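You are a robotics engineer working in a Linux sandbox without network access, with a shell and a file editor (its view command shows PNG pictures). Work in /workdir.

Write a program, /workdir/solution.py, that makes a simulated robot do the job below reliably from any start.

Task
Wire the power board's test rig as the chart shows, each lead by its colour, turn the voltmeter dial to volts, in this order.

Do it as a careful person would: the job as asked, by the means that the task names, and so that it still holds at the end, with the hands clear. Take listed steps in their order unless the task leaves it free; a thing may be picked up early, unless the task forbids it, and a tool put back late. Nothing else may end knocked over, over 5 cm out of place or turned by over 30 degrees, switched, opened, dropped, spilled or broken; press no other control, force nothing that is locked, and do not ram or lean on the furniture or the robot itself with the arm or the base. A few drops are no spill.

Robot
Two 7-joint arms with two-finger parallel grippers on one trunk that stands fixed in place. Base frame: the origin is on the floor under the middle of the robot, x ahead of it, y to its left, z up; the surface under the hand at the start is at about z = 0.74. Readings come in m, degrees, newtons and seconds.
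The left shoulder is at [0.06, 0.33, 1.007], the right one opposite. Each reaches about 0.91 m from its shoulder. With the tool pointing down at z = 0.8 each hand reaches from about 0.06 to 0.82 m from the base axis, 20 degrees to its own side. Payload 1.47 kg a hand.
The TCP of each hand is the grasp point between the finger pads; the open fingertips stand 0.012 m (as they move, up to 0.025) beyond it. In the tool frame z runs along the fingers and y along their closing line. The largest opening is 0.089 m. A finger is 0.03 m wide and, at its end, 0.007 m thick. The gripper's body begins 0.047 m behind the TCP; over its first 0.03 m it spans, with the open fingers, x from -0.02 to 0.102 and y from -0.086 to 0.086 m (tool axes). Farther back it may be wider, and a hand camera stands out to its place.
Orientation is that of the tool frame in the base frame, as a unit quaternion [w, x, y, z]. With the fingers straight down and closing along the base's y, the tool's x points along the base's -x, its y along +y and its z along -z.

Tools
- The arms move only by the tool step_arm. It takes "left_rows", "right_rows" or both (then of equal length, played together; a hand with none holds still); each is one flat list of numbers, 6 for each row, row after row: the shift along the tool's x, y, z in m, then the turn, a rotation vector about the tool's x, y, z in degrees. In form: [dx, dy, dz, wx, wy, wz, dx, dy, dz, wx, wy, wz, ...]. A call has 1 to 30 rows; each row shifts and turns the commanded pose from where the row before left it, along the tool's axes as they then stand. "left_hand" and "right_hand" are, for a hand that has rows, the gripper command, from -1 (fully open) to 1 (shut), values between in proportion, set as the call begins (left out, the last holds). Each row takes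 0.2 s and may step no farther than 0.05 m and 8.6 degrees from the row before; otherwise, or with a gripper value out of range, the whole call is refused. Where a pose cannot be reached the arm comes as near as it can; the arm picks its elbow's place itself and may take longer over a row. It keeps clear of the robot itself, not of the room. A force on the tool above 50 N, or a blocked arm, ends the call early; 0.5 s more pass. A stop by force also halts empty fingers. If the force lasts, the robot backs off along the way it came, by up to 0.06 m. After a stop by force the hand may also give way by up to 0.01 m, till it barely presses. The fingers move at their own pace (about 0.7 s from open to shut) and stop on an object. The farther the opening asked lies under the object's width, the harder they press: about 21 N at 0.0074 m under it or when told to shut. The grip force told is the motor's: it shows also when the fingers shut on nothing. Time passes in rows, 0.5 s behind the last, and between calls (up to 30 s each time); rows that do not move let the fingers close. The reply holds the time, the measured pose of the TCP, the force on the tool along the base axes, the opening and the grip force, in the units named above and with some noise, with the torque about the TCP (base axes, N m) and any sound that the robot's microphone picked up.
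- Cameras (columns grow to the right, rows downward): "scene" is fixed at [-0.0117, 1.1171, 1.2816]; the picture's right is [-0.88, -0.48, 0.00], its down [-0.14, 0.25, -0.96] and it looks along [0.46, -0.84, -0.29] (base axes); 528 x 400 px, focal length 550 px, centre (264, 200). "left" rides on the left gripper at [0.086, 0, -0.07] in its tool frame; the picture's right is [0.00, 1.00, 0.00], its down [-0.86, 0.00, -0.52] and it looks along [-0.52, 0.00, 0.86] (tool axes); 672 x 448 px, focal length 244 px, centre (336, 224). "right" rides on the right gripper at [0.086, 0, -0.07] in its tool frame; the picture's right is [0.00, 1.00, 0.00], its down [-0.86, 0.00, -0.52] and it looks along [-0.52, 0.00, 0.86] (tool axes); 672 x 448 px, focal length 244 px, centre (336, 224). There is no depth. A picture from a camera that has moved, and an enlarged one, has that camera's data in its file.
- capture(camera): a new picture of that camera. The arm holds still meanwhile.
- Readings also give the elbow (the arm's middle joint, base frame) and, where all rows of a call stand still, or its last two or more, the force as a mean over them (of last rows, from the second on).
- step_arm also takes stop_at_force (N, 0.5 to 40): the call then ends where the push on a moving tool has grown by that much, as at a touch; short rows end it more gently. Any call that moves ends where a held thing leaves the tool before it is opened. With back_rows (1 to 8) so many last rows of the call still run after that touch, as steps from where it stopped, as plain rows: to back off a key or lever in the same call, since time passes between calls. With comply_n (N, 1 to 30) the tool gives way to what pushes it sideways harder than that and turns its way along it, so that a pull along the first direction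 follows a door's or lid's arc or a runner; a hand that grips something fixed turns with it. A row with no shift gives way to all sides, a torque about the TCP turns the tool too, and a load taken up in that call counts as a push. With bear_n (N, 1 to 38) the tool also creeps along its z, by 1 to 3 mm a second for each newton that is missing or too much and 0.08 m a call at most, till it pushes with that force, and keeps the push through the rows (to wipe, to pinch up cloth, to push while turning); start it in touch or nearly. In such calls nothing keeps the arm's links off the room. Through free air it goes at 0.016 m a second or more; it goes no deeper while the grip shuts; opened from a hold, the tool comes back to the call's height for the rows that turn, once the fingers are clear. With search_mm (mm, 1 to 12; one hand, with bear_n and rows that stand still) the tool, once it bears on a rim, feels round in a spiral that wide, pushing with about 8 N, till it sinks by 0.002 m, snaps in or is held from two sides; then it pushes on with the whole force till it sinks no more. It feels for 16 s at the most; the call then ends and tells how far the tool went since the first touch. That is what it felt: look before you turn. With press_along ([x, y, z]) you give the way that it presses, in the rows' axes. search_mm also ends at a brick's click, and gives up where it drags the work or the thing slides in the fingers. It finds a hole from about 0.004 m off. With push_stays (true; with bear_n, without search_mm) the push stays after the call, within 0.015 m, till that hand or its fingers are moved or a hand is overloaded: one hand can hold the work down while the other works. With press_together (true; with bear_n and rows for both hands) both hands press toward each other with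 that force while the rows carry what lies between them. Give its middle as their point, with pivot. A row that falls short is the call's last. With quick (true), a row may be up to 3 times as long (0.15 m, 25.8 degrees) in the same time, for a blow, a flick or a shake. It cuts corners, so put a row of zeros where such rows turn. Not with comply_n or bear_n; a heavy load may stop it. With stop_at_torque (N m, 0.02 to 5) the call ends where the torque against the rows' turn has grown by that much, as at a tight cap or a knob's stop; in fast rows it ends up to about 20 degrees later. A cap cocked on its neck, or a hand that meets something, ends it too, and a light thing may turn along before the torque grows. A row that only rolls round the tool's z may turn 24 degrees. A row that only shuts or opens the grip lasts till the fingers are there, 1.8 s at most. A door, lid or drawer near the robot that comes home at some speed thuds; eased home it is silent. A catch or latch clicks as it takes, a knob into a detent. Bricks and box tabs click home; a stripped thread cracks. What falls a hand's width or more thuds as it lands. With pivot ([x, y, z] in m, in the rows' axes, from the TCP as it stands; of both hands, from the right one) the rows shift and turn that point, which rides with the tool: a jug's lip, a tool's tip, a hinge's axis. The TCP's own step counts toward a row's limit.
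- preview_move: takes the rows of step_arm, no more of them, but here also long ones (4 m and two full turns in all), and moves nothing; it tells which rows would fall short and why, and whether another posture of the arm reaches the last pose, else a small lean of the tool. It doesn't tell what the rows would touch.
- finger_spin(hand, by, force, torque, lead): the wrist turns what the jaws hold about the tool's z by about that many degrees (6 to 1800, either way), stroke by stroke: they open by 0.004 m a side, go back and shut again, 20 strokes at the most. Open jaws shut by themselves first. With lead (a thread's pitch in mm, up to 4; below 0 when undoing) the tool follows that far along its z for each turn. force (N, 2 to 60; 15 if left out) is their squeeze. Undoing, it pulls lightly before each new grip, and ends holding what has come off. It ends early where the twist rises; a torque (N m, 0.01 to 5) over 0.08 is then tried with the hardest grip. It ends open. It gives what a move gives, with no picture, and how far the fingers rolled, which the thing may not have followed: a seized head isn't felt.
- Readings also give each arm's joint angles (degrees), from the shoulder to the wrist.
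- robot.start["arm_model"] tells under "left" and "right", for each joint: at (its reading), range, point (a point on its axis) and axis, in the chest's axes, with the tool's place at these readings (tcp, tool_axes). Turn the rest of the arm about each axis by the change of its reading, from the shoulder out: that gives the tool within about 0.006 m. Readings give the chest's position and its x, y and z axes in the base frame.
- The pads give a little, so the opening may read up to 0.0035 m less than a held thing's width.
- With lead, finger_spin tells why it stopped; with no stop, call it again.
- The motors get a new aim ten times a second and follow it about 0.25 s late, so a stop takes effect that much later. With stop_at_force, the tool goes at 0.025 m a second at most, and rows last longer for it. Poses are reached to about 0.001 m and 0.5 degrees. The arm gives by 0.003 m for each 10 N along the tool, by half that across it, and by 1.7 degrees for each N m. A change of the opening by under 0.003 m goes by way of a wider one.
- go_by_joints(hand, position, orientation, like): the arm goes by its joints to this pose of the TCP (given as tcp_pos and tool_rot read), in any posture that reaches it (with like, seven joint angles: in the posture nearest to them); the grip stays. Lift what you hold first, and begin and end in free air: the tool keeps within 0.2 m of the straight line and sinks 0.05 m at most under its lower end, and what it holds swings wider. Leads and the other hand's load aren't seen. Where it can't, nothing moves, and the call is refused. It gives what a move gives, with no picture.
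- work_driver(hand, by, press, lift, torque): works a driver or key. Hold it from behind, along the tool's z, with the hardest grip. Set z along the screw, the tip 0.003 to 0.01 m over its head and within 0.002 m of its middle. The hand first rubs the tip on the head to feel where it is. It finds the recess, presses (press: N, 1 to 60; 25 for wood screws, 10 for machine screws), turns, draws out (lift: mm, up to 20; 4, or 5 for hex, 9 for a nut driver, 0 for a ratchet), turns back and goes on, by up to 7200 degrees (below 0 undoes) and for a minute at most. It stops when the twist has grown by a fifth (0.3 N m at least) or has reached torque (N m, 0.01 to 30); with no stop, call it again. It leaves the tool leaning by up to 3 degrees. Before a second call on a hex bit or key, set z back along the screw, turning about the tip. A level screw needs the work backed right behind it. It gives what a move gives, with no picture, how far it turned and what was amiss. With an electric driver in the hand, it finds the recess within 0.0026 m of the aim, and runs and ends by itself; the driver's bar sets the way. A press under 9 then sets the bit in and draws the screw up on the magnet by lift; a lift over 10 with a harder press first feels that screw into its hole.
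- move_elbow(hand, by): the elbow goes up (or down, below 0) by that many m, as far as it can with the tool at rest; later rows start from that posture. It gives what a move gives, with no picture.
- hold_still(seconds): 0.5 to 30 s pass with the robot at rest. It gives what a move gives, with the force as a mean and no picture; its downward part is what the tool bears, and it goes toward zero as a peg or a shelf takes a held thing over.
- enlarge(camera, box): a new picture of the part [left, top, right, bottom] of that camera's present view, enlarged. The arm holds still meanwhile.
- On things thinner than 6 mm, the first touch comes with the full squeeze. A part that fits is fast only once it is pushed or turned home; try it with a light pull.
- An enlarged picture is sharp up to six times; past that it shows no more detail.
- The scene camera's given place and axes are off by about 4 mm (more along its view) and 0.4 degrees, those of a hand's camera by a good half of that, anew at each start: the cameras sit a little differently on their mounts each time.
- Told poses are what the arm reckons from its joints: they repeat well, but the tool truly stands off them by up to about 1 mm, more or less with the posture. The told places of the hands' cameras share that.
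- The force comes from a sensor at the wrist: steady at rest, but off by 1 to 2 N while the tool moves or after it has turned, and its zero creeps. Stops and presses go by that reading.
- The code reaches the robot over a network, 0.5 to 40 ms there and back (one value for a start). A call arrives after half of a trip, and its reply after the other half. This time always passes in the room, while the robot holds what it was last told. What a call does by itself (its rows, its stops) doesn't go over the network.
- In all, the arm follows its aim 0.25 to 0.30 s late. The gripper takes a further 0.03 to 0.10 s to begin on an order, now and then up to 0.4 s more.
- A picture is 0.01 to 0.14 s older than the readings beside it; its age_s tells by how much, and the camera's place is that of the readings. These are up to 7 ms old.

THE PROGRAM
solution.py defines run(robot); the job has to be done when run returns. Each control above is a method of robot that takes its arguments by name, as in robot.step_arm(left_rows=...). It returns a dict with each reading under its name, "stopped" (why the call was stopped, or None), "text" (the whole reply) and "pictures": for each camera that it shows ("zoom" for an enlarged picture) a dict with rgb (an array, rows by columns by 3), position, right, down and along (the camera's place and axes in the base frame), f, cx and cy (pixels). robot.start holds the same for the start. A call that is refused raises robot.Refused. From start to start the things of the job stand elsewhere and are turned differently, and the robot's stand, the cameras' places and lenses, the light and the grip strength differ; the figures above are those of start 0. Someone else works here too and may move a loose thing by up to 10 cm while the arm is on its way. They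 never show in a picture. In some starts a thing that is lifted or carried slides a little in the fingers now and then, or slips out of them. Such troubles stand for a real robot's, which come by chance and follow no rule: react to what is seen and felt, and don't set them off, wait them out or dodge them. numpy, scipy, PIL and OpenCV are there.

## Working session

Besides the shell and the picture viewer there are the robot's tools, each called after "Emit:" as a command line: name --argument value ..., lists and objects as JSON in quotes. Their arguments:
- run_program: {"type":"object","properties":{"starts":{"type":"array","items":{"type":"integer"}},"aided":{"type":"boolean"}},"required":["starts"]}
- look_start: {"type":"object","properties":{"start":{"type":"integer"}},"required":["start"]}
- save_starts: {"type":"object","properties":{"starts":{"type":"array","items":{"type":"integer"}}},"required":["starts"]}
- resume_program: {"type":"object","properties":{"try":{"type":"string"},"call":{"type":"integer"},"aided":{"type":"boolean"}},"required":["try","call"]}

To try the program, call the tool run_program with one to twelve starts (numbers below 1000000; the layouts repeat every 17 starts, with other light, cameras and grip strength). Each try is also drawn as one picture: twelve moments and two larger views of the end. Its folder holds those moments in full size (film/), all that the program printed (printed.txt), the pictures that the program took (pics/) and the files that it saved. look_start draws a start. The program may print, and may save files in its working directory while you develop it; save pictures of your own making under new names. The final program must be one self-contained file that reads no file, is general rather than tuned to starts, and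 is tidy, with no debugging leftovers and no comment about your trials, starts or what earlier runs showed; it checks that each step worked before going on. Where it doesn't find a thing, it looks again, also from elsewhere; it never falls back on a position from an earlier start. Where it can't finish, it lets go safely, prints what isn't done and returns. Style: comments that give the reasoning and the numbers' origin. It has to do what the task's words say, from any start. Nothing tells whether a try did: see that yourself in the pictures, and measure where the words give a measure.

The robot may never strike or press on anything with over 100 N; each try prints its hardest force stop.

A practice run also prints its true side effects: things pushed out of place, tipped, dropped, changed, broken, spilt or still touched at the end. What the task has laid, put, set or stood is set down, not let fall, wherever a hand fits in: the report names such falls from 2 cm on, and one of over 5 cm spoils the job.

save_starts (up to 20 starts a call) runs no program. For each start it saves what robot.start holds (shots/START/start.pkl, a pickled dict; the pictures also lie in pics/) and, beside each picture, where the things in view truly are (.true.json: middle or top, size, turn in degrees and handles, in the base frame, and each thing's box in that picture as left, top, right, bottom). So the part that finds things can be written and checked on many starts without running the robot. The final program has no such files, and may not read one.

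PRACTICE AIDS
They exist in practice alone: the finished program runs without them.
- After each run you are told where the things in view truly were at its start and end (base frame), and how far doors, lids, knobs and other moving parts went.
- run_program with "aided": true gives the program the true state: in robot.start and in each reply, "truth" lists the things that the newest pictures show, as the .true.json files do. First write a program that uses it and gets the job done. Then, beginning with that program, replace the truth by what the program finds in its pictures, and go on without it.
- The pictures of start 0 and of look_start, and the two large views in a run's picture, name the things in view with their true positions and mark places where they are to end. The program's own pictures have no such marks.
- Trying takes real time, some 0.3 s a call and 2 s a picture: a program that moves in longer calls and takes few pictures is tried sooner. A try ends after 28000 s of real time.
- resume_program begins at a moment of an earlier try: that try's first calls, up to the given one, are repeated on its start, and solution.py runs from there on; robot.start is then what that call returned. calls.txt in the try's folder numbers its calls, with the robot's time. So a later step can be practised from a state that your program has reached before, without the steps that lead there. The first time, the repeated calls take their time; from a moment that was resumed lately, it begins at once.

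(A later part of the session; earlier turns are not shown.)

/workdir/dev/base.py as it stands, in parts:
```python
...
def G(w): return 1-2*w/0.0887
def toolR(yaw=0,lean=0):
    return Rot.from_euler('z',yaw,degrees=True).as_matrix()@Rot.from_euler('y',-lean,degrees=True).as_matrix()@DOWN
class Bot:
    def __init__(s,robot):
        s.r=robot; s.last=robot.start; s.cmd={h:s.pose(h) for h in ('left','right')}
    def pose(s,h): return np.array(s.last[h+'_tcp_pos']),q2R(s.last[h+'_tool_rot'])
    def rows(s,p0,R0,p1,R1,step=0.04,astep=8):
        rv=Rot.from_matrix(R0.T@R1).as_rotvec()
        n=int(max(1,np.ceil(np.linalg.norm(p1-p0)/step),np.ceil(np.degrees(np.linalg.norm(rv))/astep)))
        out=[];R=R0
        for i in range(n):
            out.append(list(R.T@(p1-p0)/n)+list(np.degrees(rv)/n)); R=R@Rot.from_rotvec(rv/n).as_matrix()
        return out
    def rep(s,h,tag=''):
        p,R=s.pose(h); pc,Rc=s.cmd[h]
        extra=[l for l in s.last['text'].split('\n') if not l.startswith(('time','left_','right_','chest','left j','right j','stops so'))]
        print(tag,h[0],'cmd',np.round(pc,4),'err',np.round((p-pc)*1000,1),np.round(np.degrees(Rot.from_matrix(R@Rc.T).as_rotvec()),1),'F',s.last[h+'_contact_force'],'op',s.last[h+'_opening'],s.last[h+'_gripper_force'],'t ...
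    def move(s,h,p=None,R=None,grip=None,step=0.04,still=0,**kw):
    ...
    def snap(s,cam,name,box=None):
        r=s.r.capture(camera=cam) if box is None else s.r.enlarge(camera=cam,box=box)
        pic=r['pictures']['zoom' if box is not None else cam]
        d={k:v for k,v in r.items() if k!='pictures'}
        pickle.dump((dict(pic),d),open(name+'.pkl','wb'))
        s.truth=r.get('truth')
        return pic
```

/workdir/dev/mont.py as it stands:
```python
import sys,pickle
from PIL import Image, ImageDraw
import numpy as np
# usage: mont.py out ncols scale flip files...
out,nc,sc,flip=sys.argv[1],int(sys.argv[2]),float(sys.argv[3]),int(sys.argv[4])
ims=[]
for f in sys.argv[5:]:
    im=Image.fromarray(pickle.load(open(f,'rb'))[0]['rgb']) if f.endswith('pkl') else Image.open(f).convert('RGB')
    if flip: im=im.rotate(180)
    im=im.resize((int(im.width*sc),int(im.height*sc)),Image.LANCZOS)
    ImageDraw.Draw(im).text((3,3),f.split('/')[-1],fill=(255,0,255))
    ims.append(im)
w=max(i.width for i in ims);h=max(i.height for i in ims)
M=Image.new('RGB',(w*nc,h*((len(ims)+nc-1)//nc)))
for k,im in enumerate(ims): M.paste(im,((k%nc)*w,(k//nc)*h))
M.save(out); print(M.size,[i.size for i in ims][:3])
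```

View /workdir/pics/v.png

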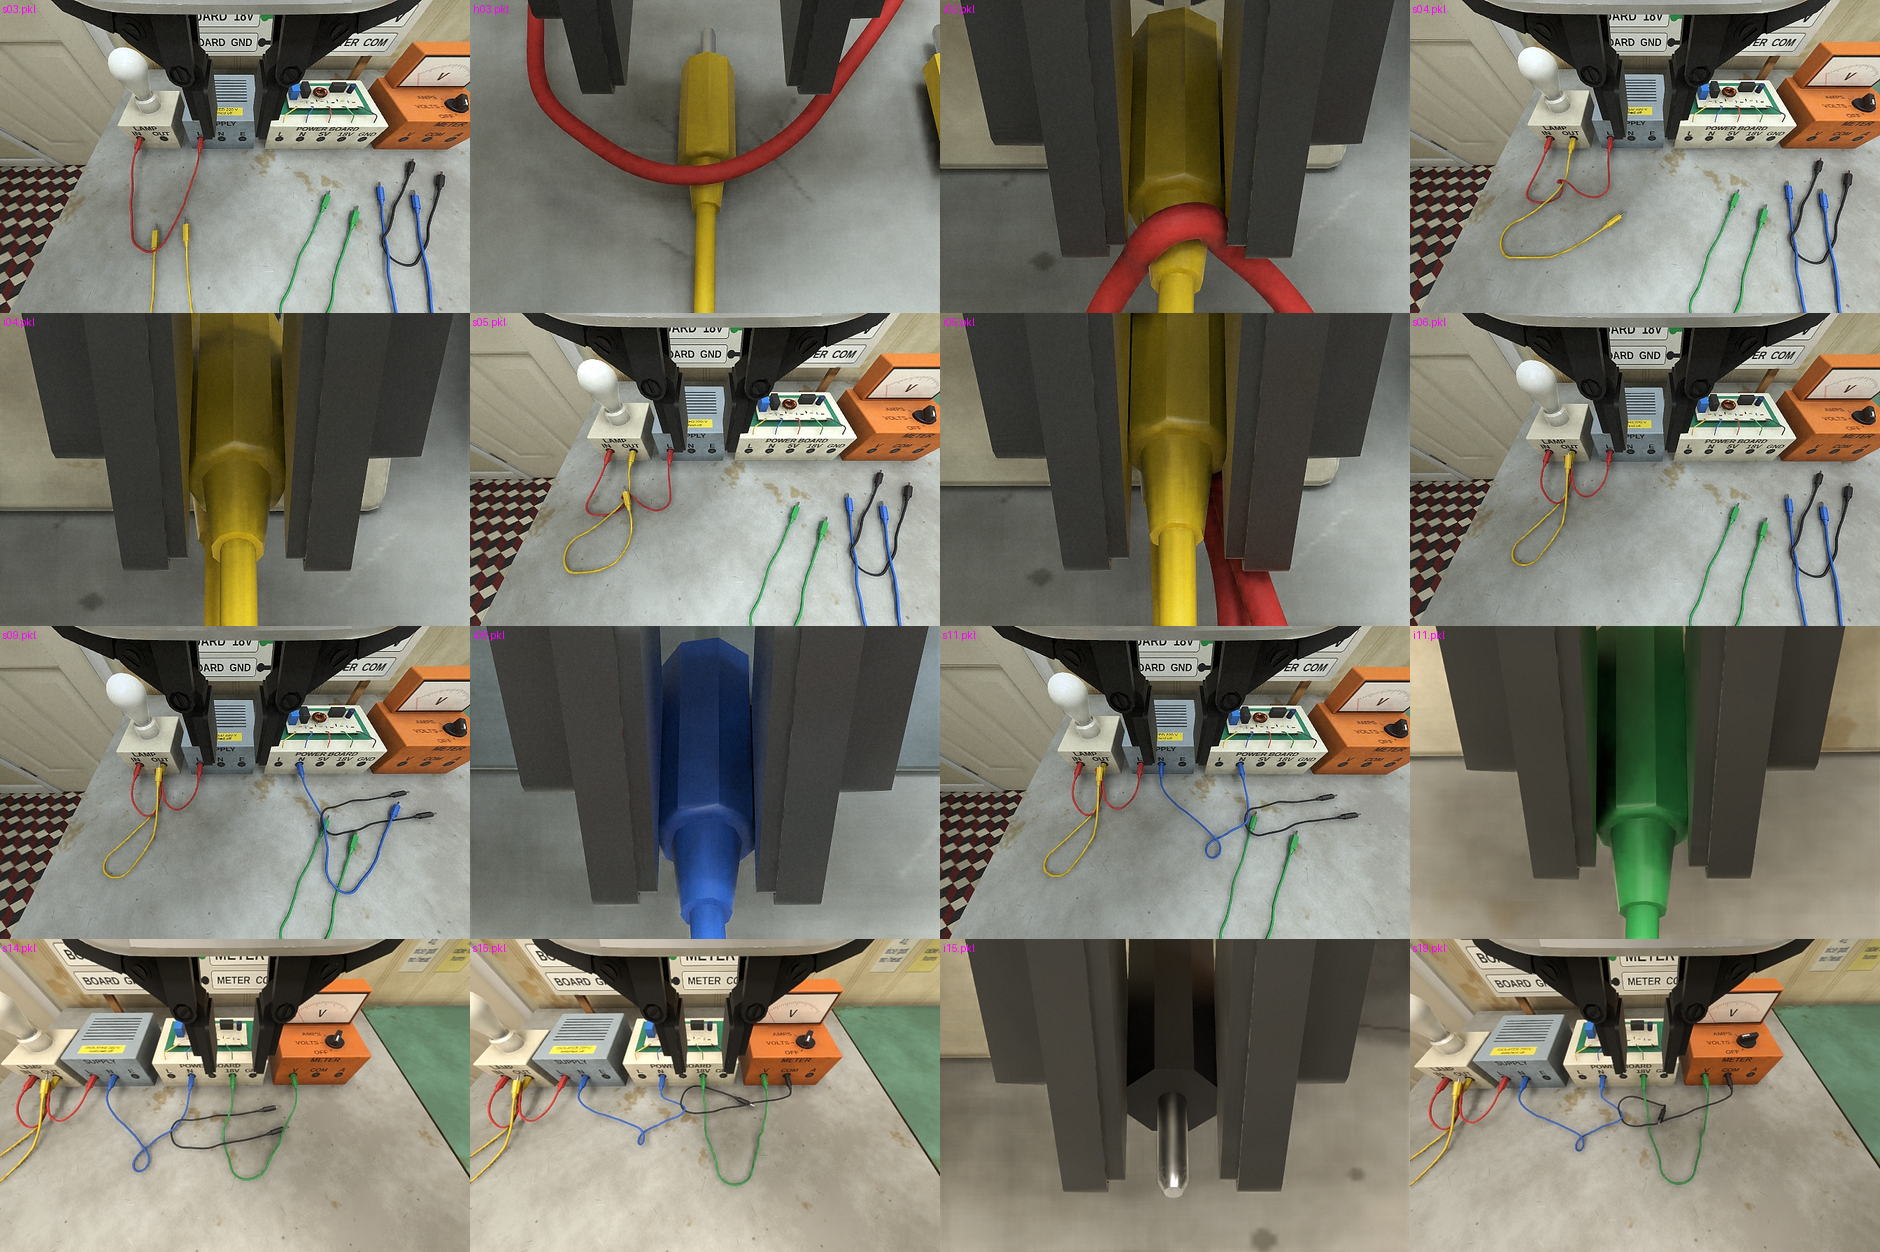

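```bash
cd /workdir; S='s/the force on the tool//; s/the commanded pose is now the measured one/CM/; s/changed by as much as was asked.*got/TOUCH/; s/(left hand): //; s/(right hand): //; s/(the readings are from after the stop)//; s/\] \[[-0-9. ]*\] F/] F/'; awk '/^PICK/{n++} n==7||n==9' runs/006_start1/printed.txt | sed "$S" | cut -c1-240 | grep -v "0\.97 \|1\.02\| 0\.9  " ; awk '/^PICK/{n++} n==9' runs/006_start5/printed.txt | sed "$S" | cut -c1-240 | head -13 | tail -10; cd runs/006_start5;  python ../../dev/mont.py ../../pics/v.png 4 0.7 1 s05.pkl s07.pkl s08.pkl h08.pkl s10.pkl h10.pkl i10.pkl s11.pkl h11.pkl i11.pkl s12.pkl s15.pkl
```

```text
PICK left blue test plug [ 0.55  -0.175  0.746] -41.0 -41.0 424
mv l cmd [ 0.5432 -0.1691  0.8   ] err [ 0.5 -0.  -0.1] F [0.2, -0.2, 0.2] op 0.0264 0.0 t 188.8 
mv l cmd [ 0.5432 -0.1691  0.7658] err [ 0.5 -0.   2.2] F [0.3, -0.1, 1.3] op 0.0264 0.0 t 191.1 ["stopped in row 8  TOUCH"]
mv l cmd [ 0.5437 -0.1691  0.768 ] err [-0.2 -0.1  0.2] F [-0.3, -0.2, 0.8] op 0.012 27.8 t 192.0 
mv l cmd [ 0.5437 -0.1691  0.818 ] err [ 0.  -0.1 -0.4] F [-0.5, 0.3, -0.3] op 0.012 28.6 t 193.0 
mv l cmd [0.5945 0.195  0.8158] err [ 0.   0.9 -0.7] F [-0.6, 0.3, -0.1] op 0.012 28.1 t 195.7 
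mv l cmd [0.6045 0.195  0.8018] err [-0.2  0.8 -1. ] F [0.2, -0.2, -0.3] op 0.012 27.5 t 196.8 
mv l cmd [0.6205 0.195  0.8018] err [-10.5  -0.4  -1.6] F [-1.2, 0.1, -0.5] op 0.012 28.1 t 198.5 ["stopped in row 6  TOUCH"]
mv l cmd [0.61   0.1946 0.8002] err [10.2  0.1  5.8] F [-2.4, 1.0, 0.0] op 0.012 27.6 t 208.5 ['the left tool went since the first touch: [0.0101, 0.0001, 0.0056]', 'stopped in row 3 it sank and bears again, or is held from two sides; CM']
SNAP False
mv l cmd [0.5402 0.1947 0.806 ] err [0.  0.3 0.1] F [-0.2, -0.3, -0.2] op 0.012 28.0 t 209.6 
mv l cmd [0.5402 0.1947 0.7658] err [ 0.7 -0.2  3.6] F [-0.3, 0.1, 0.9] op 0.012 28.1 t 212.2 ["stopped in row 9  TOUCH"]
mv l cmd [0.5409 0.1945 0.7694] err [0. 0. 0.] F [-0.1, 0.0, 0.3] op 0.022 0.4 t 213.1 
mv l cmd [0.5309 0.1945 0.8094] err [-1.   0.5  0. ] F [0.0, -0.2, 0.1] op 0.022 0.1 t 214.2 
PICK right green test plug [0.525 0.005 0.746] -27.0 -27.0 561
mv r cmd [0.517  0.0091 0.8   ] err [-0.7 -0.2 -2.3] F [0.4, -0.3, -0.1] op 0.0256 0.1 t 252.3 
mv r cmd [0.517  0.0091 0.7658] err [1.  1.3 3.5] F [0.0, 0.4, 2.3] op 0.0252 0.1 t 254.6 ["stopped in row 8  TOUCH"]
mv r cmd [0.518  0.0104 0.7693] err [-0.2 -0.3 -0.5] F [0.4, 0.2, 0.3] op 0.012 27.3 t 255.7 
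mv r cmd [0.518  0.0104 0.8193] err [-0.7 -0.6 -0.4] F [0.4, 0.1, -0.2] op 0.012 27.7 t 256.6 
mv r cmd [ 0.5945 -0.071   0.8158] err [ 0.2 -0.2 -0.5] F [0.5, 0.3, -0.2] op 0.0116 28.0 t 258.0 
mv r cmd [ 0.6045 -0.071   0.8018] err [-0.7  0.1 -0.6] F [0.1, 0.3, -0.4] op 0.0116 27.6 t 259.1 
mv r cmd [ 0.6205 -0.071   0.8018] err [-7.8 -0.1 -1.8] F [-1.1, -0.4, 0.4] op 0.012 27.3 t 261.0 ["stopped in row 6  TOUCH"]
mv r cmd [ 0.6127 -0.0711  0.8   ] err [ 7.5  0.1 -1.9] F [-0.6, 0.2, -0.1] op 0.012 27.9 t 266.0 ['the right tool went since the first touch: [0.0073, 0.0001, -0.0021]', 'stopped in row 3 it sank and bears again, or is held from two sides;
SNAP False
mv r cmd [ 0.5402 -0.071   0.7981] err [ 0.2  0.2 -0.1] F [0.2, -0.5, 0.6] op 0.012 28.0 t 267.0 
mv r cmd [ 0.5402 -0.071   0.7658] err [0.2 0.1 2.8] F [-0.1, 0.4, 0.3] op 0.012 27.8 t 269.1 ["stopped in row 7  TOUCH"]
mv r cmd [ 0.5404 -0.0709  0.7686] err [-0.1  0.  -0.1] F [0.0, 0.3, -0.1] op 0.0216 0.0 t 270.1 
mv r cmd [ 0.5304 -0.0709  0.8086] err [ 0.   0.2 -0.7] F [-0.4, 0.1, -0.5] op 0.0216 0.1 t 271.2 
mv l cmd [ 0.5816 -0.0082  0.97  ] err [ 1.   0.  -0.4] F [0.1, -0.3, 0.1] op 0.026 0.0 t 188.1 
mv l cmd [ 0.5866 -0.0082  0.8   ] err [-0.6  1.1 -0.3] F [0.5, 0.2, 0.2] op 0.026 0.0 t 189.8 
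mv l cmd [ 0.5866 -0.0082  0.7658] err [ 0.3  0.4 11. ] F [-0.1, -0.2, 1.1] op 0.026 0.3 t 191.8 ["stopped in row 7  TOUCH"]
mv l cmd [ 0.5869 -0.0078  0.7768] err [-1.   0.5  0. ] F [-0.4, -0.4, 0.0] op 0.0 22.0 t 192.9 
mv l cmd [ 0.5869 -0.0078  0.7768] err [-1.   0.5  0.1] F [-0.5, -0.2, 0.0] op 0.026 0.1 t 194.1 
BAD GRIP
mv l cmd [ 0.5869 -0.0078  0.9   ] err [-1.   0.1  0. ] F [-0.3, -0.2, -0.5] op 0.026 0.0 t 195.2 
mv l cmd [0.545 0.165 1.02 ] err [-0.8 -0.3  0.2] F [0.0, -0.5, 0.2] op 0.026 0.1 t 197.2 
mv l cmd [0.545 0.165 1.   ] err [-1.3  0.1  0.5] F [-0.2, -0.1, 0.2] op 0.026 0.0 t 197.9 
mv l cmd [0.33 0.45 1.08] err [-1.7 -1.3  1. ] F [0.0, 0.1, 0.0] op 0.026 0.1 t 200.4 
(1880, 939) [(470, 313), (470, 313), (470, 313)]
```

View /workdir/pics/v.png

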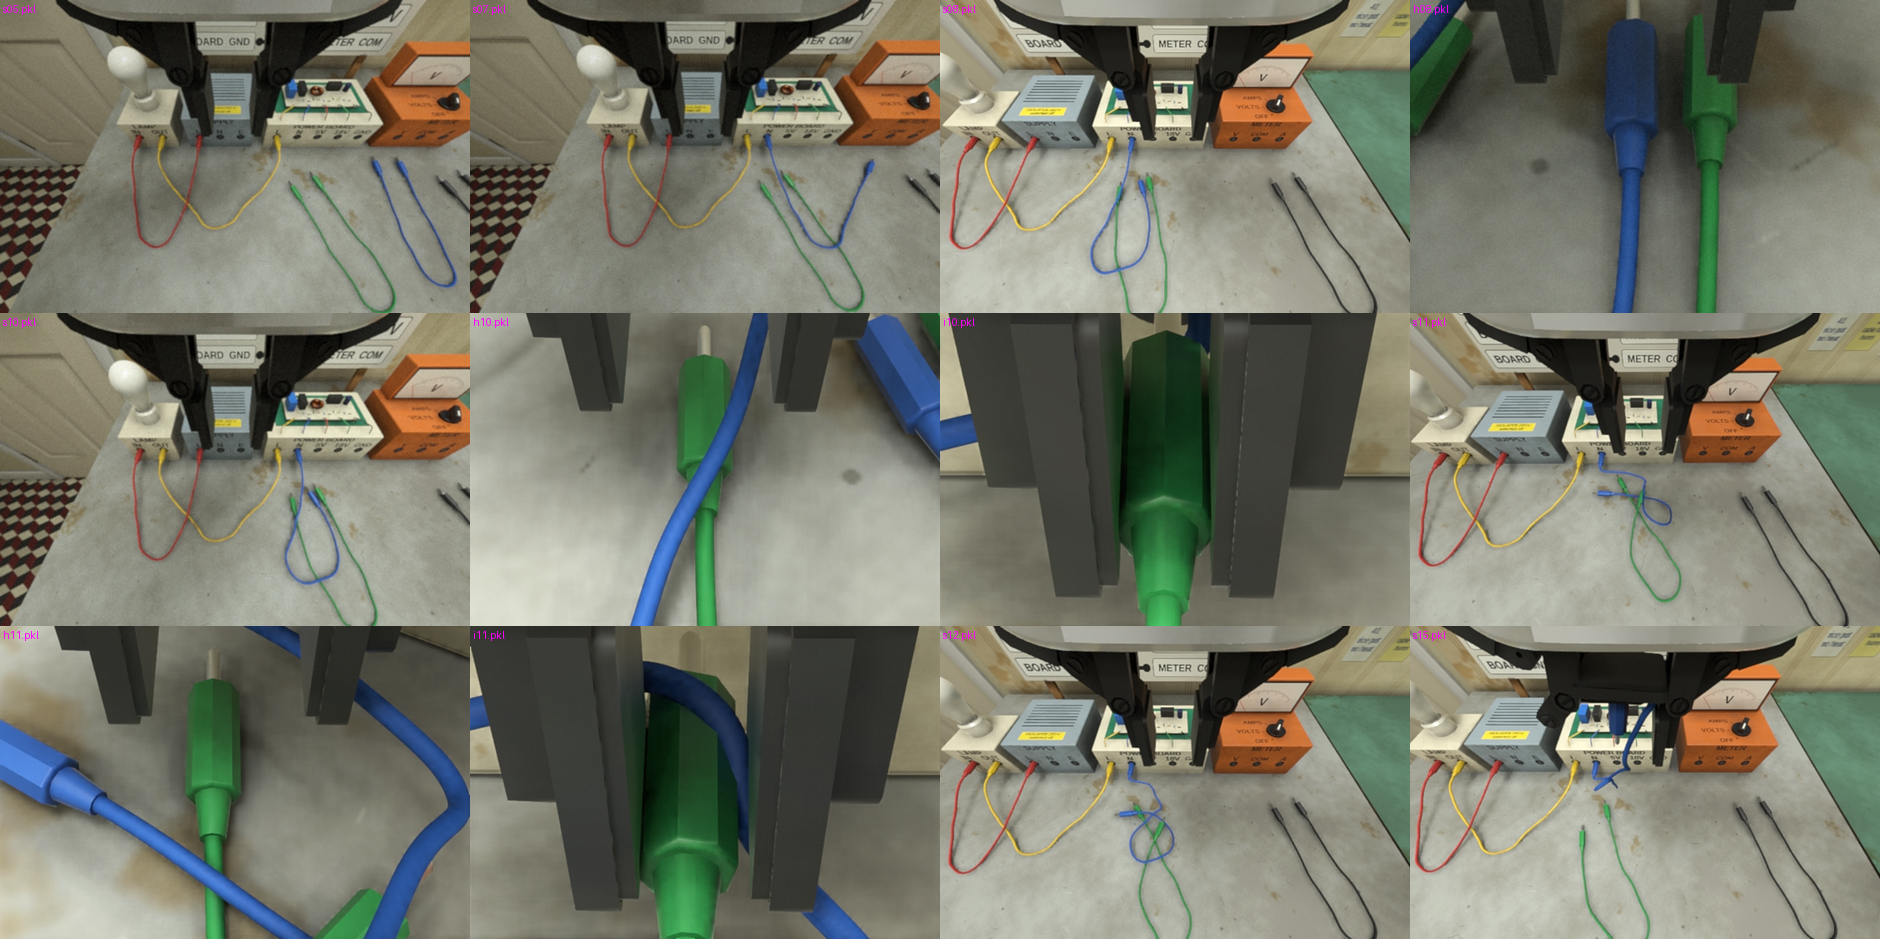

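```bash
cd /workdir; python - <<'E'
s=open('dev/base.py').read()
s=s.replace("        print(tag,h[0]","        log(tag,h[0]").replace("class Bot:","LOG=open('log.txt','w')\ndef log(*a): print(*a,file=LOG,flush=True)\nclass Bot:")
s+='''    def both(s,tl,tr,grip=None,still=2):
        rr={h:s.rows(*s.cmd[h],np.array(t[0],float),t[1]) for h,t in (('left',tl),('right',tr))}
        n=max(len(r) for r in rr.values())+still
        a={h+'_rows':[float(x) for r in (rr[h]+[[0]*6]*n)[:n] for x in r] for h in rr}
        if grip is not None: a.update(left_hand=grip,right_hand=grip)
        s.last=s.r.step_arm(**a)
        s.cmd={'left':(np.array(tl[0],float),tl[1]),'right':(np.array(tr[0],float),tr[1])}
        s.rep('left');s.rep('right')
'''
open('dev/base.py','w').write(s)
E
cat dev/base.py > solution.py; cat >> solution.py <<'E'
def run(robot):
    b=Bot(robot)
    dial=[t for t in robot.start['truth'] if 'dial' in t['name']][0]['centre']
    face=dial[0]-0.04; mid=dial[1]+0.317
    def pair(x,y0,dy,z,lean,name,box=None,grip=None):
        b.both(([x,y0+dy,z],toolR(0,lean)),([x,y0-dy,z],toolR(0,lean)),grip)
        for h in('left','right'):
            b.snap(h,name+h[0])
            if box: b.snap(h,name+h[0]+'z',box)
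    pair(0.33,0,0.16,1.05,30,'A')
    pair(face-0.12,mid,0.13,0.93,30,'B',[168,36,504,260])
    pair(face-0.12,mid,0.29,0.93,30,'C',[168,36,504,260])
    pair(face-0.15,mid,0.13,1.17,55,'K',[168,36,504,260])
    pair(face-0.15,mid,0.19,1.02,0,'S',[168,36,504,260],G(0.026))
    if robot.start['left_tcp_pos'][0]==0.374:
        h='left'; b.move(h,[face-0.06,dial[1]+0.661,0.9],toolR(0),grip=G(0.012))
        for y,lean in [(0.661,0),(0.609,0),(0.609,3)]:
            b.move(h,[face-0.04,dial[1]+y,0.8025],toolR(0,lean)); b.move(h,[face-0.014,dial[1]+y,0.8025],step=0.002,stop_at_force=4); b.move(h,[face-0.04,dial[1]+y,0.8025])
        b.move(h,[0.4,0.4,1.0])
    if abs(dial[1]+0.285)<0.01:
        h='right'; D=np.array(dial)
        def RD(yaw,lean=10): return Rot.from_euler('y',-lean,degrees=True).as_matrix()@toolR(yaw)
        b.move(h,[D[0]-0.01,D[1],0.99],toolR(0),still=2); b.snap(h,'d0',[224,100,448,249])
        P=np.array([D[0],D[1],0.857])-0.017*RD(0)[:,2]
        b.move(h,P-0.03*RD(0)[:,2],RD(-30))
        b.move(h,P,RD(-30),step=0.005,stop_at_force=5)
        b.move(h,grip=G(0.007))
        for y in range(-40,-91,-10): b.move(h,None,RD(y),stop_at_force=10); log(b.last[h+'_wrist_torque'])
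        b.move(h,grip=G(0.018)); b.move(h,P-0.03*RD(0)[:,2],stop_at_force=5);  b.move(h,[D[0]-0.01,D[1],0.99],toolR(0),still=2); b.snap(h,'d1',[224,100,448,249])
E
```

```text
(no output)
```

Emit:
run_program --starts '[0,2,3,5,6,8,10,11,13,15]' --aided true

```text
start 0: the program ran to its end; ended at 48 s after 49 calls; force stops 0; side effects: none; picture: runs/007_start0/film.png
truly, at the start (base frame, m): red test lead middle [0.413, 0.193, 0.743]; red test plug middle [0.544, 0.2, 0.746], turned 81.0 degrees; red test plug middle [0.535, 0.145, 0.746], turned 81.0 degrees; yellow test lead middle [0.39, 0.316, 0.743]; yellow test plug middle [0.52, 0.319, 0.746], turned 79.0 degrees; yellow test plug middle [0.509, 0.264, 0.746], turned 79.0 degrees; blue test lead middle [0.37, -0.143, 0.743]; blue test plug middle [0.499, -0.117, 0.746], turned 93.0 degrees; blue test plug middle [0.496, -0.173, 0.746], turned 90.0 degrees; green test lead middle [0.331, -0.107, 0.744]; green test plug middle [0.432, -0.024, 0.746], turned 124.0 degrees; green test plug middle [0.434, -0.038, 0.746], turned 128.0 degrees; black test lead middle [0.404, -0.258, 0.743]; black test plug middle [0.527, -0.302, 0.746], turned 58.0 degrees; black test plug middle [0.498, -0.35, 0.746], turned 58.0 degrees; voltmeter dial middle [0.635, -0.285, 0.848], turned to 0.0 degrees (shut 0.0, open 120.0)
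truly, at the end (base frame, m): red test lead middle [0.413, 0.193, 0.743]; red test plug middle [0.544, 0.2, 0.746], turned 81.0 degrees; red test plug middle [0.535, 0.145, 0.746], turned 81.0 degrees; yellow test lead middle [0.39, 0.316, 0.743]; yellow test plug middle [0.52, 0.319, 0.746], turned 79.0 degrees; yellow test plug middle [0.509, 0.264, 0.746], turned 79.0 degrees; blue test lead middle [0.37, -0.143, 0.743]; blue test plug middle [0.499, -0.117, 0.746], turned 93.0 degrees; blue test plug middle [0.496, -0.173, 0.746], turned 90.0 degrees; green test lead middle [0.331, -0.107, 0.744]; green test plug middle [0.432, -0.024, 0.746], turned 124.0 degrees; green test plug middle [0.434, -0.038, 0.746], turned 128.0 degrees; black test lead middle [0.404, -0.258, 0.743]; black test plug middle [0.527, -0.302, 0.746], turned 58.0 degrees; black test plug middle [0.498, -0.35, 0.746], turned 58.0 degrees; voltmeter dial middle [0.635, -0.285, 0.848], turned to 60.0 degrees (shut 0.0, open 120.0)
truly, parts that move: voltmeter dial turns from 0 (shut) to 120 (open) degrees: 0 at the start, 0 to 60 on the way, 60 at the end

start 2: the program ran to its end; ended at 33 s after 38 calls; force stops 0; side effects: none; picture: runs/007_start2/film.png
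truly, at the start (base frame, m): red test lead middle [0.33, 0.173, 0.743]; red test plug middle [0.463, 0.183, 0.746], turned 83.0 degrees; red test plug middle [0.448, 0.131, 0.746], turned 85.0 degrees; yellow test lead middle [0.295, 0.355, 0.743]; yellow test plug middle [0.424, 0.333, 0.746], turned 68.0 degrees; yellow test plug middle [0.403, 0.281, 0.746], turned 68.0 degrees; blue test lead middle [0.399, -0.089, 0.743]; blue test plug middle [0.522, -0.135, 0.746], turned 57.0 degrees; blue test plug middle [0.492, -0.182, 0.746], turned 57.0 degrees; green test lead middle [0.385, 0.077, 0.744]; green test plug middle [0.505, 0.026, 0.746], turned 54.0 degrees; green test plug middle [0.473, -0.02, 0.746], turned 54.0 degrees; black test lead middle [0.277, -0.212, 0.743]; black test plug middle [0.39, -0.149, 0.746], turned 107.0 degrees; black test plug middle [0.407, -0.202, 0.746], turned 107.0 degrees; voltmeter dial middle [0.585, -0.285, 0.848], turned to 0.0 degrees (shut 0.0, open 120.0)
truly, at the end (base frame, m): red test lead middle [0.33, 0.173, 0.743]; red test plug middle [0.463, 0.183, 0.746], turned 83.0 degrees; red test plug middle [0.448, 0.131, 0.746], turned 85.0 degrees; yellow test lead middle [0.295, 0.355, 0.743]; yellow test plug middle [0.424, 0.333, 0.746], turned 68.0 degrees; yellow test plug middle [0.403, 0.281, 0.746], turned 68.0 degrees; blue test lead middle [0.399, -0.089, 0.743]; blue test plug middle [0.522, -0.135, 0.746], turned 57.0 degrees; blue test plug middle [0.492, -0.182, 0.746], turned 57.0 degrees; green test lead middle [0.385, 0.077, 0.744]; green test plug middle [0.505, 0.026, 0.746], turned 54.0 degrees; green test plug middle [0.473, -0.02, 0.746], turned 54.0 degrees; black test lead middle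 [0.277, -0.212, 0.743]; black test plug middle [0.39, -0.149, 0.746], turned 107.0 degrees; black test plug middle [0.407, -0.202, 0.746], turned 107.0 degrees; voltmeter dial middle [0.585, -0.285, 0.848], turned to 60.1 degrees (shut 0.0, open 120.0)
truly, parts that move: voltmeter dial turns from 0 (shut) to 120 (open) degrees: 0 at the start, 0 to 60.1 on the way, 60.1 at the end

start 3: the program ran to its end; ended at 11 s after 23 calls; force stops 0; side effects: none; picture: runs/007_start3/film.png
truly, at the start (base frame, m): red test lead middle [0.451, 0.237, 0.743]; red test plug middle [0.582, 0.233, 0.746], turned 82.0 degrees; red test plug middle [0.567, 0.181, 0.746], turned 78.0 degrees; yellow test lead middle [0.441, 0.298, 0.744]; yellow test plug middle [0.565, 0.362, 0.746], turned 116.0 degrees; yellow test plug middle [0.56, 0.299, 0.746], turned 109.0 degrees; blue test lead middle [0.443, -0.05, 0.744]; blue test plug middle [0.57, -0.018, 0.746], turned 93.0 degrees; blue test plug middle [0.572, -0.074, 0.746], turned 87.0 degrees; green test lead middle [0.526, -0.083, 0.744]; green test plug middle [0.638, -0.018, 0.746], turned 108.0 degrees; green test plug middle [0.657, -0.071, 0.746], turned 110.0 degrees; black test lead middle [0.445, -0.116, 0.743]; black test plug middle [0.567, -0.167, 0.746], turned 57.0 degrees; black test plug middle [0.532, -0.21, 0.746], turned 57.0 degrees; voltmeter dial middle [0.735, -0.235, 0.848], turned to 0.0 degrees (shut 0.0, open 120.0)
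truly, at the end (base frame, m): red test lead middle [0.451, 0.237, 0.743]; red test plug middle [0.582, 0.233, 0.746], turned 82.0 degrees; red test plug middle [0.567, 0.181, 0.746], turned 78.0 degrees; yellow test lead middle [0.441, 0.298, 0.744]; yellow test plug middle [0.565, 0.362, 0.746], turned 116.0 degrees; yellow test plug middle [0.56, 0.299, 0.746], turned 109.0 degrees; blue test lead middle [0.443, -0.05, 0.744]; blue test plug middle [0.57, -0.018, 0.746], turned 93.0 degrees; blue test plug middle [0.572, -0.074, 0.746], turned 87.0 degrees; green test lead middle [0.526, -0.083, 0.744]; green test plug middle [0.638, -0.018, 0.746], turned 108.0 degrees; green test plug middle [0.657, -0.071, 0.746], turned 110.0 degrees; black test lead middle [0.445, -0.116, 0.743]; black test plug middle [0.567, -0.167, 0.746], turned 57.0 degrees; black test plug middle [0.532, -0.21, 0.746], turned 57.0 degrees; voltmeter dial middle [0.735, -0.235, 0.848], turned to 0.0 degrees (shut 0.0, open 120.0)
truly, parts that move: voltmeter dial turns from 0 (shut) to 120 (open) degrees: 0 at the start, 0 to 0 on the way, 0 at the end

start 5: the program ran to its end; ended at 30 s after 38 calls; force stops 0; side effects: none; picture: runs/007_start5/film.png
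truly, at the start (base frame, m): red test lead middle [0.519, 0.141, 0.743]; red test plug middle [0.644, 0.178, 0.746], turned 94.0 degrees; red test plug middle [0.648, 0.122, 0.746], turned 94.0 degrees; yellow test lead middle [0.408, 0.246, 0.742]; yellow test plug middle [0.53, 0.292, 0.746], turned 99.0 degrees; yellow test plug middle [0.538, 0.237, 0.746], turned 99.0 degrees; blue test lead middle [0.511, -0.184, 0.743]; blue test plug middle [0.64, -0.162, 0.746], turned 88.0 degrees; blue test plug middle [0.637, -0.217, 0.746], turned 88.0 degrees; green test lead middle [0.474, -0.041, 0.743]; green test plug middle [0.58, 0.035, 0.746], turned 114.0 degrees; green test plug middle [0.602, -0.016, 0.746], turned 114.0 degrees; black test lead middle [0.474, -0.35, 0.743]; black test plug middle [0.591, -0.292, 0.746], turned 104.0 degrees; black test plug middle [0.605, -0.346, 0.746], turned 104.0 degrees; voltmeter dial middle [0.735, -0.285, 0.848], turned to 0.0 degrees (shut 0.0, open 120.0)
truly, at the end (base frame, m): red test lead middle [0.519, 0.141, 0.743]; red test plug middle [0.644, 0.178, 0.746], turned 94.0 degrees; red test plug middle [0.648, 0.122, 0.746], turned 94.0 degrees; yellow test lead middle [0.408, 0.246, 0.742]; yellow test plug middle [0.53, 0.292, 0.746], turned 99.0 degrees; yellow test plug middle [0.538, 0.237, 0.746], turned 99.0 degrees; blue test lead middle [0.511, -0.184, 0.743]; blue test plug middle [0.64, -0.162, 0.746], turned 88.0 degrees; blue test plug middle [0.637, -0.217, 0.746], turned 88.0 degrees; green test lead middle [0.474, -0.041, 0.743]; green test plug middle [0.58, 0.035, 0.746], turned 114.0 degrees; green test plug middle [0.602, -0.016, 0.746], turned 114.0 degrees; black test lead middle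 [0.474, -0.35, 0.743]; black test plug middle [0.591, -0.292, 0.746], turned 104.0 degrees; black test plug middle [0.605, -0.346, 0.746], turned 104.0 degrees; voltmeter dial middle [0.735, -0.285, 0.848], turned to 59.8 degrees (shut 0.0, open 120.0)
truly, parts that move: voltmeter dial turns from 0 (shut) to 120 (open) degrees: 0 at the start, 0 to 60 on the way, 59.8 at the end

start 6: the program ran to its end; ended at 12 s after 23 calls; force stops 0; side effects: none; picture: runs/007_start6/film.png
truly, at the start (base frame, m): red test lead middle [0.491, -0.084, 0.743]; red test plug middle [0.574, 0.016, 0.746], turned 124.0 degrees; red test plug middle [0.608, -0.029, 0.746], turned 125.0 degrees; yellow test lead middle [0.448, 0.09, 0.743]; yellow test plug middle [0.567, 0.145, 0.746], turned 103.0 degrees; yellow test plug middle [0.579, 0.09, 0.746], turned 103.0 degrees; blue test lead middle [0.541, -0.212, 0.743]; blue test plug middle [0.668, -0.172, 0.746], turned 89.0 degrees; blue test plug middle [0.667, -0.228, 0.746], turned 89.0 degrees; green test lead middle [0.406, -0.118, 0.743]; green test plug middle [0.536, -0.122, 0.746], turned 80.0 degrees; green test plug middle [0.523, -0.173, 0.746], turned 78.0 degrees; black test lead middle [0.502, -0.426, 0.743]; black test plug middle [0.597, -0.337, 0.746], turned 121.0 degrees; black test plug middle [0.626, -0.386, 0.746], turned 121.0 degrees; voltmeter dial middle [0.735, -0.385, 0.848], turned to 0.0 degrees (shut 0.0, open 120.0)
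truly, at the end (base frame, m): red test lead middle [0.491, -0.084, 0.743]; red test plug middle [0.574, 0.016, 0.746], turned 124.0 degrees; red test plug middle [0.608, -0.029, 0.746], turned 125.0 degrees; yellow test lead middle [0.448, 0.09, 0.743]; yellow test plug middle [0.567, 0.145, 0.746], turned 103.0 degrees; yellow test plug middle [0.579, 0.09, 0.746], turned 103.0 degrees; blue test lead middle [0.541, -0.212, 0.743]; blue test plug middle [0.668, -0.172, 0.746], turned 89.0 degrees; blue test plug middle [0.667, -0.228, 0.746], turned 89.0 degrees; green test lead middle [0.406, -0.118, 0.743]; green test plug middle [0.536, -0.122, 0.746], turned 80.0 degrees; green test plug middle [0.523, -0.173, 0.746], turned 78.0 degrees; black test lead middle [0.502, -0.426, 0.743]; black test plug middle [0.597, -0.337, 0.746], turned 121.0 degrees; black test plug middle [0.626, -0.386, 0.746], turned 121.0 degrees; voltmeter dial middle [0.735, -0.385, 0.848], turned to 0.0 degrees (shut 0.0, open 120.0)
truly, parts that move: voltmeter dial turns from 0 (shut) to 120 (open) degrees: 0 at the start, 0 to 0 on the way, 0 at the end

start 8: the program ran to its end; ended at 12 s after 23 calls; force stops 0; side effects: none; picture: runs/007_start8/film.png
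truly, at the start (base frame, m): red test lead middle [0.321, 0.085, 0.743]; red test plug middle [0.449, 0.061, 0.746], turned 67.0 degrees; red test plug middle [0.427, 0.009, 0.746], turned 67.0 degrees; yellow test lead middle [0.285, 0.187, 0.742]; yellow test plug middle [0.412, 0.219, 0.746], turned 92.0 degrees; yellow test plug middle [0.414, 0.163, 0.746], turned 92.0 degrees; blue test lead middle [0.398, -0.315, 0.743]; blue test plug middle [0.51, -0.254, 0.746], turned 103.0 degrees; blue test plug middle [0.531, -0.305, 0.746], turned 105.0 degrees; green test lead middle [0.405, -0.058, 0.743]; green test plug middle [0.532, -0.087, 0.746], turned 65.0 degrees; green test plug middle [0.508, -0.138, 0.746], turned 65.0 degrees; black test lead middle [0.414, -0.355, 0.745]; black test plug middle [0.542, -0.383, 0.746], turned 71.0 degrees; black test plug middle [0.518, -0.431, 0.746], turned 70.0 degrees; voltmeter dial middle [0.635, -0.385, 0.848], turned to 0.0 degrees (shut 0.0, open 120.0)
truly, at the end (base frame, m): red test lead middle [0.321, 0.085, 0.743]; red test plug middle [0.449, 0.061, 0.746], turned 67.0 degrees; red test plug middle [0.427, 0.009, 0.746], turned 67.0 degrees; yellow test lead middle [0.285, 0.187, 0.742]; yellow test plug middle [0.412, 0.219, 0.746], turned 92.0 degrees; yellow test plug middle [0.414, 0.163, 0.746], turned 92.0 degrees; blue test lead middle [0.398, -0.315, 0.743]; blue test plug middle [0.51, -0.254, 0.746], turned 103.0 degrees; blue test plug middle [0.531, -0.305, 0.746], turned 105.0 degrees; green test lead middle [0.405, -0.058, 0.743]; green test plug middle [0.532, -0.087, 0.746], turned 65.0 degrees; green test plug middle [0.508, -0.138, 0.746], turned 65.0 degrees; black test lead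 middle [0.414, -0.355, 0.745]; black test plug middle [0.542, -0.383, 0.746], turned 71.0 degrees; black test plug middle [0.518, -0.431, 0.746], turned 70.0 degrees; voltmeter dial middle [0.635, -0.385, 0.848], turned to 0.0 degrees (shut 0.0, open 120.0)
truly, parts that move: voltmeter dial turns from 0 (shut) to 120 (open) degrees: 0 at the start, 0 to 0 on the way, 0 at the end

start 10: the program ran to its end; ended at 12 s after 23 calls; force stops 0; side effects: none; picture: runs/007_start10/film.png
truly, at the start (base frame, m): red test lead middle [0.482, 0.274, 0.743]; red test plug middle [0.613, 0.28, 0.746], turned 80.0 degrees; red test plug middle [0.603, 0.225, 0.746], turned 80.0 degrees; yellow test lead middle [0.389, 0.291, 0.742]; yellow test plug middle [0.482, 0.383, 0.746], turned 122.0 degrees; yellow test plug middle [0.511, 0.335, 0.746], turned 121.0 degrees; blue test lead middle [0.512, 0.035, 0.743]; blue test plug middle [0.644, 0.02, 0.746], turned 72.0 degrees; blue test plug middle [0.621, -0.031, 0.746], turned 77.0 degrees; green test lead middle [0.503, 0.068, 0.745]; green test plug middle [0.615, 0.135, 0.746], turned 113.0 degrees; green test plug middle [0.63, 0.088, 0.746], turned 105.0 degrees; black test lead middle [0.489, -0.268, 0.743]; black test plug middle [0.577, -0.171, 0.746], turned 126.0 degrees; black test plug middle [0.61, -0.217, 0.746], turned 126.0 degrees; voltmeter dial middle [0.735, -0.185, 0.848], turned to 0.0 degrees (shut 0.0, open 120.0)
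truly, at the end (base frame, m): red test lead middle [0.482, 0.274, 0.743]; red test plug middle [0.613, 0.28, 0.746], turned 80.0 degrees; red test plug middle [0.603, 0.225, 0.746], turned 80.0 degrees; yellow test lead middle [0.389, 0.291, 0.742]; yellow test plug middle [0.482, 0.383, 0.746], turned 122.0 degrees; yellow test plug middle [0.511, 0.335, 0.746], turned 121.0 degrees; blue test lead middle [0.512, 0.035, 0.743]; blue test plug middle [0.644, 0.02, 0.746], turned 72.0 degrees; blue test plug middle [0.621, -0.031, 0.746], turned 77.0 degrees; green test lead middle [0.503, 0.068, 0.745]; green test plug middle [0.615, 0.135, 0.746], turned 113.0 degrees; green test plug middle [0.63, 0.088, 0.746], turned 105.0 degrees; black test lead middle [0.489, -0.268, 0.743]; black test plug middle [0.577, -0.171, 0.746], turned 126.0 degrees; black test plug middle [0.61, -0.217, 0.746], turned 126.0 degrees; voltmeter dial middle [0.735, -0.185, 0.848], turned to 0.0 degrees (shut 0.0, open 120.0)
truly, parts that move: voltmeter dial turns from 0 (shut) to 120 (open) degrees: 0 at the start, 0 to 0 on the way, 0 at the end

start 11: the program ran to its end; ended at 11 s after 23 calls; force stops 0; side effects: none; picture: runs/007_start11/film.png
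truly, at the start (base frame, m): red test lead middle [0.369, -0.074, 0.743]; red test plug middle [0.468, 0.011, 0.746], turned 118.0 degrees; red test plug middle [0.494, -0.039, 0.746], turned 118.0 degrees; yellow test lead middle [0.413, 0.041, 0.743]; yellow test plug middle [0.527, 0.104, 0.746], turned 106.0 degrees; yellow test plug middle [0.543, 0.05, 0.746], turned 106.0 degrees; blue test lead middle [0.442, -0.217, 0.743]; blue test plug middle [0.566, -0.166, 0.746], turned 105.0 degrees; blue test plug middle [0.565, -0.208, 0.746], turned 108.0 degrees; green test lead middle [0.452, -0.087, 0.743]; green test plug middle [0.575, -0.045, 0.746], turned 97.0 degrees; green test plug middle [0.582, -0.101, 0.746], turned 97.0 degrees; black test lead middle [0.45, -0.296, 0.743]; black test plug middle [0.578, -0.258, 0.746], turned 101.0 degrees; black test plug middle [0.575, -0.318, 0.746], turned 94.0 degrees; voltmeter dial middle [0.685, -0.385, 0.848], turned to 0.0 degrees (shut 0.0, open 120.0)
truly, at the end (base frame, m): red test lead middle [0.369, -0.074, 0.743]; red test plug middle [0.468, 0.011, 0.746], turned 118.0 degrees; red test plug middle [0.494, -0.039, 0.746], turned 118.0 degrees; yellow test lead middle [0.413, 0.041, 0.743]; yellow test plug middle [0.527, 0.104, 0.746], turned 106.0 degrees; yellow test plug middle [0.543, 0.05, 0.746], turned 106.0 degrees; blue test lead middle [0.442, -0.217, 0.743]; blue test plug middle [0.566, -0.166, 0.746], turned 105.0 degrees; blue test plug middle [0.565, -0.208, 0.746], turned 108.0 degrees; green test lead middle [0.452, -0.087, 0.743]; green test plug middle [0.575, -0.045, 0.746], turned 97.0 degrees; green test plug middle [0.582, -0.101, 0.746], turned 97.0 degrees; black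 test lead middle [0.45, -0.296, 0.743]; black test plug middle [0.578, -0.258, 0.746], turned 101.0 degrees; black test plug middle [0.575, -0.318, 0.746], turned 94.0 degrees; voltmeter dial middle [0.685, -0.385, 0.848], turned to 0.0 degrees (shut 0.0, open 120.0)
truly, parts that move: voltmeter dial turns from 0 (shut) to 120 (open) degrees: 0 at the start, 0 to 0 on the way, 0 at the end

start 13: the program ran to its end; ended at 11 s after 23 calls; force stops 0; side effects: none; picture: runs/007_start13/film.png
truly, at the start (base frame, m): red test lead middle [0.521, 0.013, 0.743]; red test plug middle [0.612, 0.107, 0.746], turned 125.0 degrees; red test plug middle [0.642, 0.06, 0.746], turned 123.0 degrees; yellow test lead middle [0.468, 0.186, 0.743]; yellow test plug middle [0.595, 0.218, 0.746], turned 92.0 degrees; yellow test plug middle [0.597, 0.162, 0.746], turned 92.0 degrees; blue test lead middle [0.51, -0.154, 0.743]; blue test plug middle [0.631, -0.169, 0.746], turned 67.0 degrees; blue test plug middle [0.626, -0.231, 0.746], turned 67.0 degrees; green test lead middle [0.487, -0.071, 0.743]; green test plug middle [0.608, -0.023, 0.746], turned 103.0 degrees; green test plug middle [0.618, -0.08, 0.746], turned 100.0 degrees; black test lead middle [0.496, -0.413, 0.743]; black test plug middle [0.627, -0.42, 0.746], turned 75.0 degrees; black test plug middle [0.612, -0.474, 0.746], turned 75.0 degrees; voltmeter dial middle [0.735, -0.385, 0.848], turned to 0.0 degrees (shut 0.0, open 120.0)
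truly, at the end (base frame, m): red test lead middle [0.521, 0.013, 0.743]; red test plug middle [0.612, 0.107, 0.746], turned 125.0 degrees; red test plug middle [0.642, 0.06, 0.746], turned 123.0 degrees; yellow test lead middle [0.468, 0.186, 0.743]; yellow test plug middle [0.595, 0.218, 0.746], turned 92.0 degrees; yellow test plug middle [0.597, 0.162, 0.746], turned 92.0 degrees; blue test lead middle [0.51, -0.154, 0.743]; blue test plug middle [0.631, -0.169, 0.746], turned 67.0 degrees; blue test plug middle [0.626, -0.231, 0.746], turned 67.0 degrees; green test lead middle [0.487, -0.071, 0.743]; green test plug middle [0.608, -0.023, 0.746], turned 103.0 degrees; green test plug middle [0.618, -0.08, 0.746], turned 100.0 degrees; black test lead middle [0.496, -0.413, 0.743]; black test plug middle [0.627, -0.42, 0.746], turned 75.0 degrees; black test plug middle [0.612, -0.474, 0.746], turned 75.0 degrees; voltmeter dial middle [0.735, -0.385, 0.848], turned to 0.0 degrees (shut 0.0, open 120.0)
truly, parts that move: voltmeter dial turns from 0 (shut) to 120 (open) degrees: 0 at the start, 0 to 0 on the way, 0 at the end

start 15: the program ran to its end; ended at 12 s after 23 calls; force stops 0; side effects: none; picture: runs/007_start15/film.png
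truly, at the start (base frame, m): red test lead middle [0.418, 0.03, 0.743]; red test plug middle [0.547, 0.046, 0.746], turned 85.0 degrees; red test plug middle [0.542, -0.01, 0.746], turned 85.0 degrees; yellow test lead middle [0.359, 0.124, 0.743]; yellow test plug middle [0.479, 0.176, 0.746], turned 101.0 degrees; yellow test plug middle [0.49, 0.121, 0.746], turned 101.0 degrees; blue test lead middle [0.342, -0.249, 0.743]; blue test plug middle [0.473, -0.251, 0.746], turned 77.0 degrees; blue test plug middle [0.46, -0.305, 0.746], turned 77.0 degrees; green test lead middle [0.333, -0.168, 0.743]; green test plug middle [0.458, -0.131, 0.746], turned 94.0 degrees; green test plug middle [0.462, -0.187, 0.746], turned 94.0 degrees; black test lead middle [0.346, -0.423, 0.743]; black test plug middle [0.462, -0.365, 0.746], turned 105.0 degrees; black test plug middle [0.476, -0.419, 0.746], turned 105.0 degrees; voltmeter dial middle [0.635, -0.385, 0.848], turned to 0.0 degrees (shut 0.0, open 120.0)
truly, at the end (base frame, m): red test lead middle [0.418, 0.03, 0.743]; red test plug middle [0.547, 0.046, 0.746], turned 85.0 degrees; red test plug middle [0.542, -0.01, 0.746], turned 85.0 degrees; yellow test lead middle [0.359, 0.124, 0.743]; yellow test plug middle [0.479, 0.176, 0.746], turned 101.0 degrees; yellow test plug middle [0.49, 0.121, 0.746], turned 101.0 degrees; blue test lead middle [0.342, -0.249, 0.743]; blue test plug middle [0.473, -0.251, 0.746], turned 77.0 degrees; blue test plug middle [0.46, -0.305, 0.746], turned 77.0 degrees; green test lead middle [0.333, -0.168, 0.743]; green test plug middle [0.458, -0.131, 0.746], turned 94.0 degrees; green test plug middle [0.462, -0.187, 0.746], turned 94.0 degrees; black test lead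 middle [0.346, -0.423, 0.743]; black test plug middle [0.462, -0.365, 0.746], turned 105.0 degrees; black test plug middle [0.476, -0.419, 0.746], turned 105.0 degrees; voltmeter dial middle [0.635, -0.385, 0.848], turned to 0.0 degrees (shut 0.0, open 120.0)
truly, parts that move: voltmeter dial turns from 0 (shut) to 120 (open) degrees: 0 at the start, 0 to 0 on the way, 0 at the end
```

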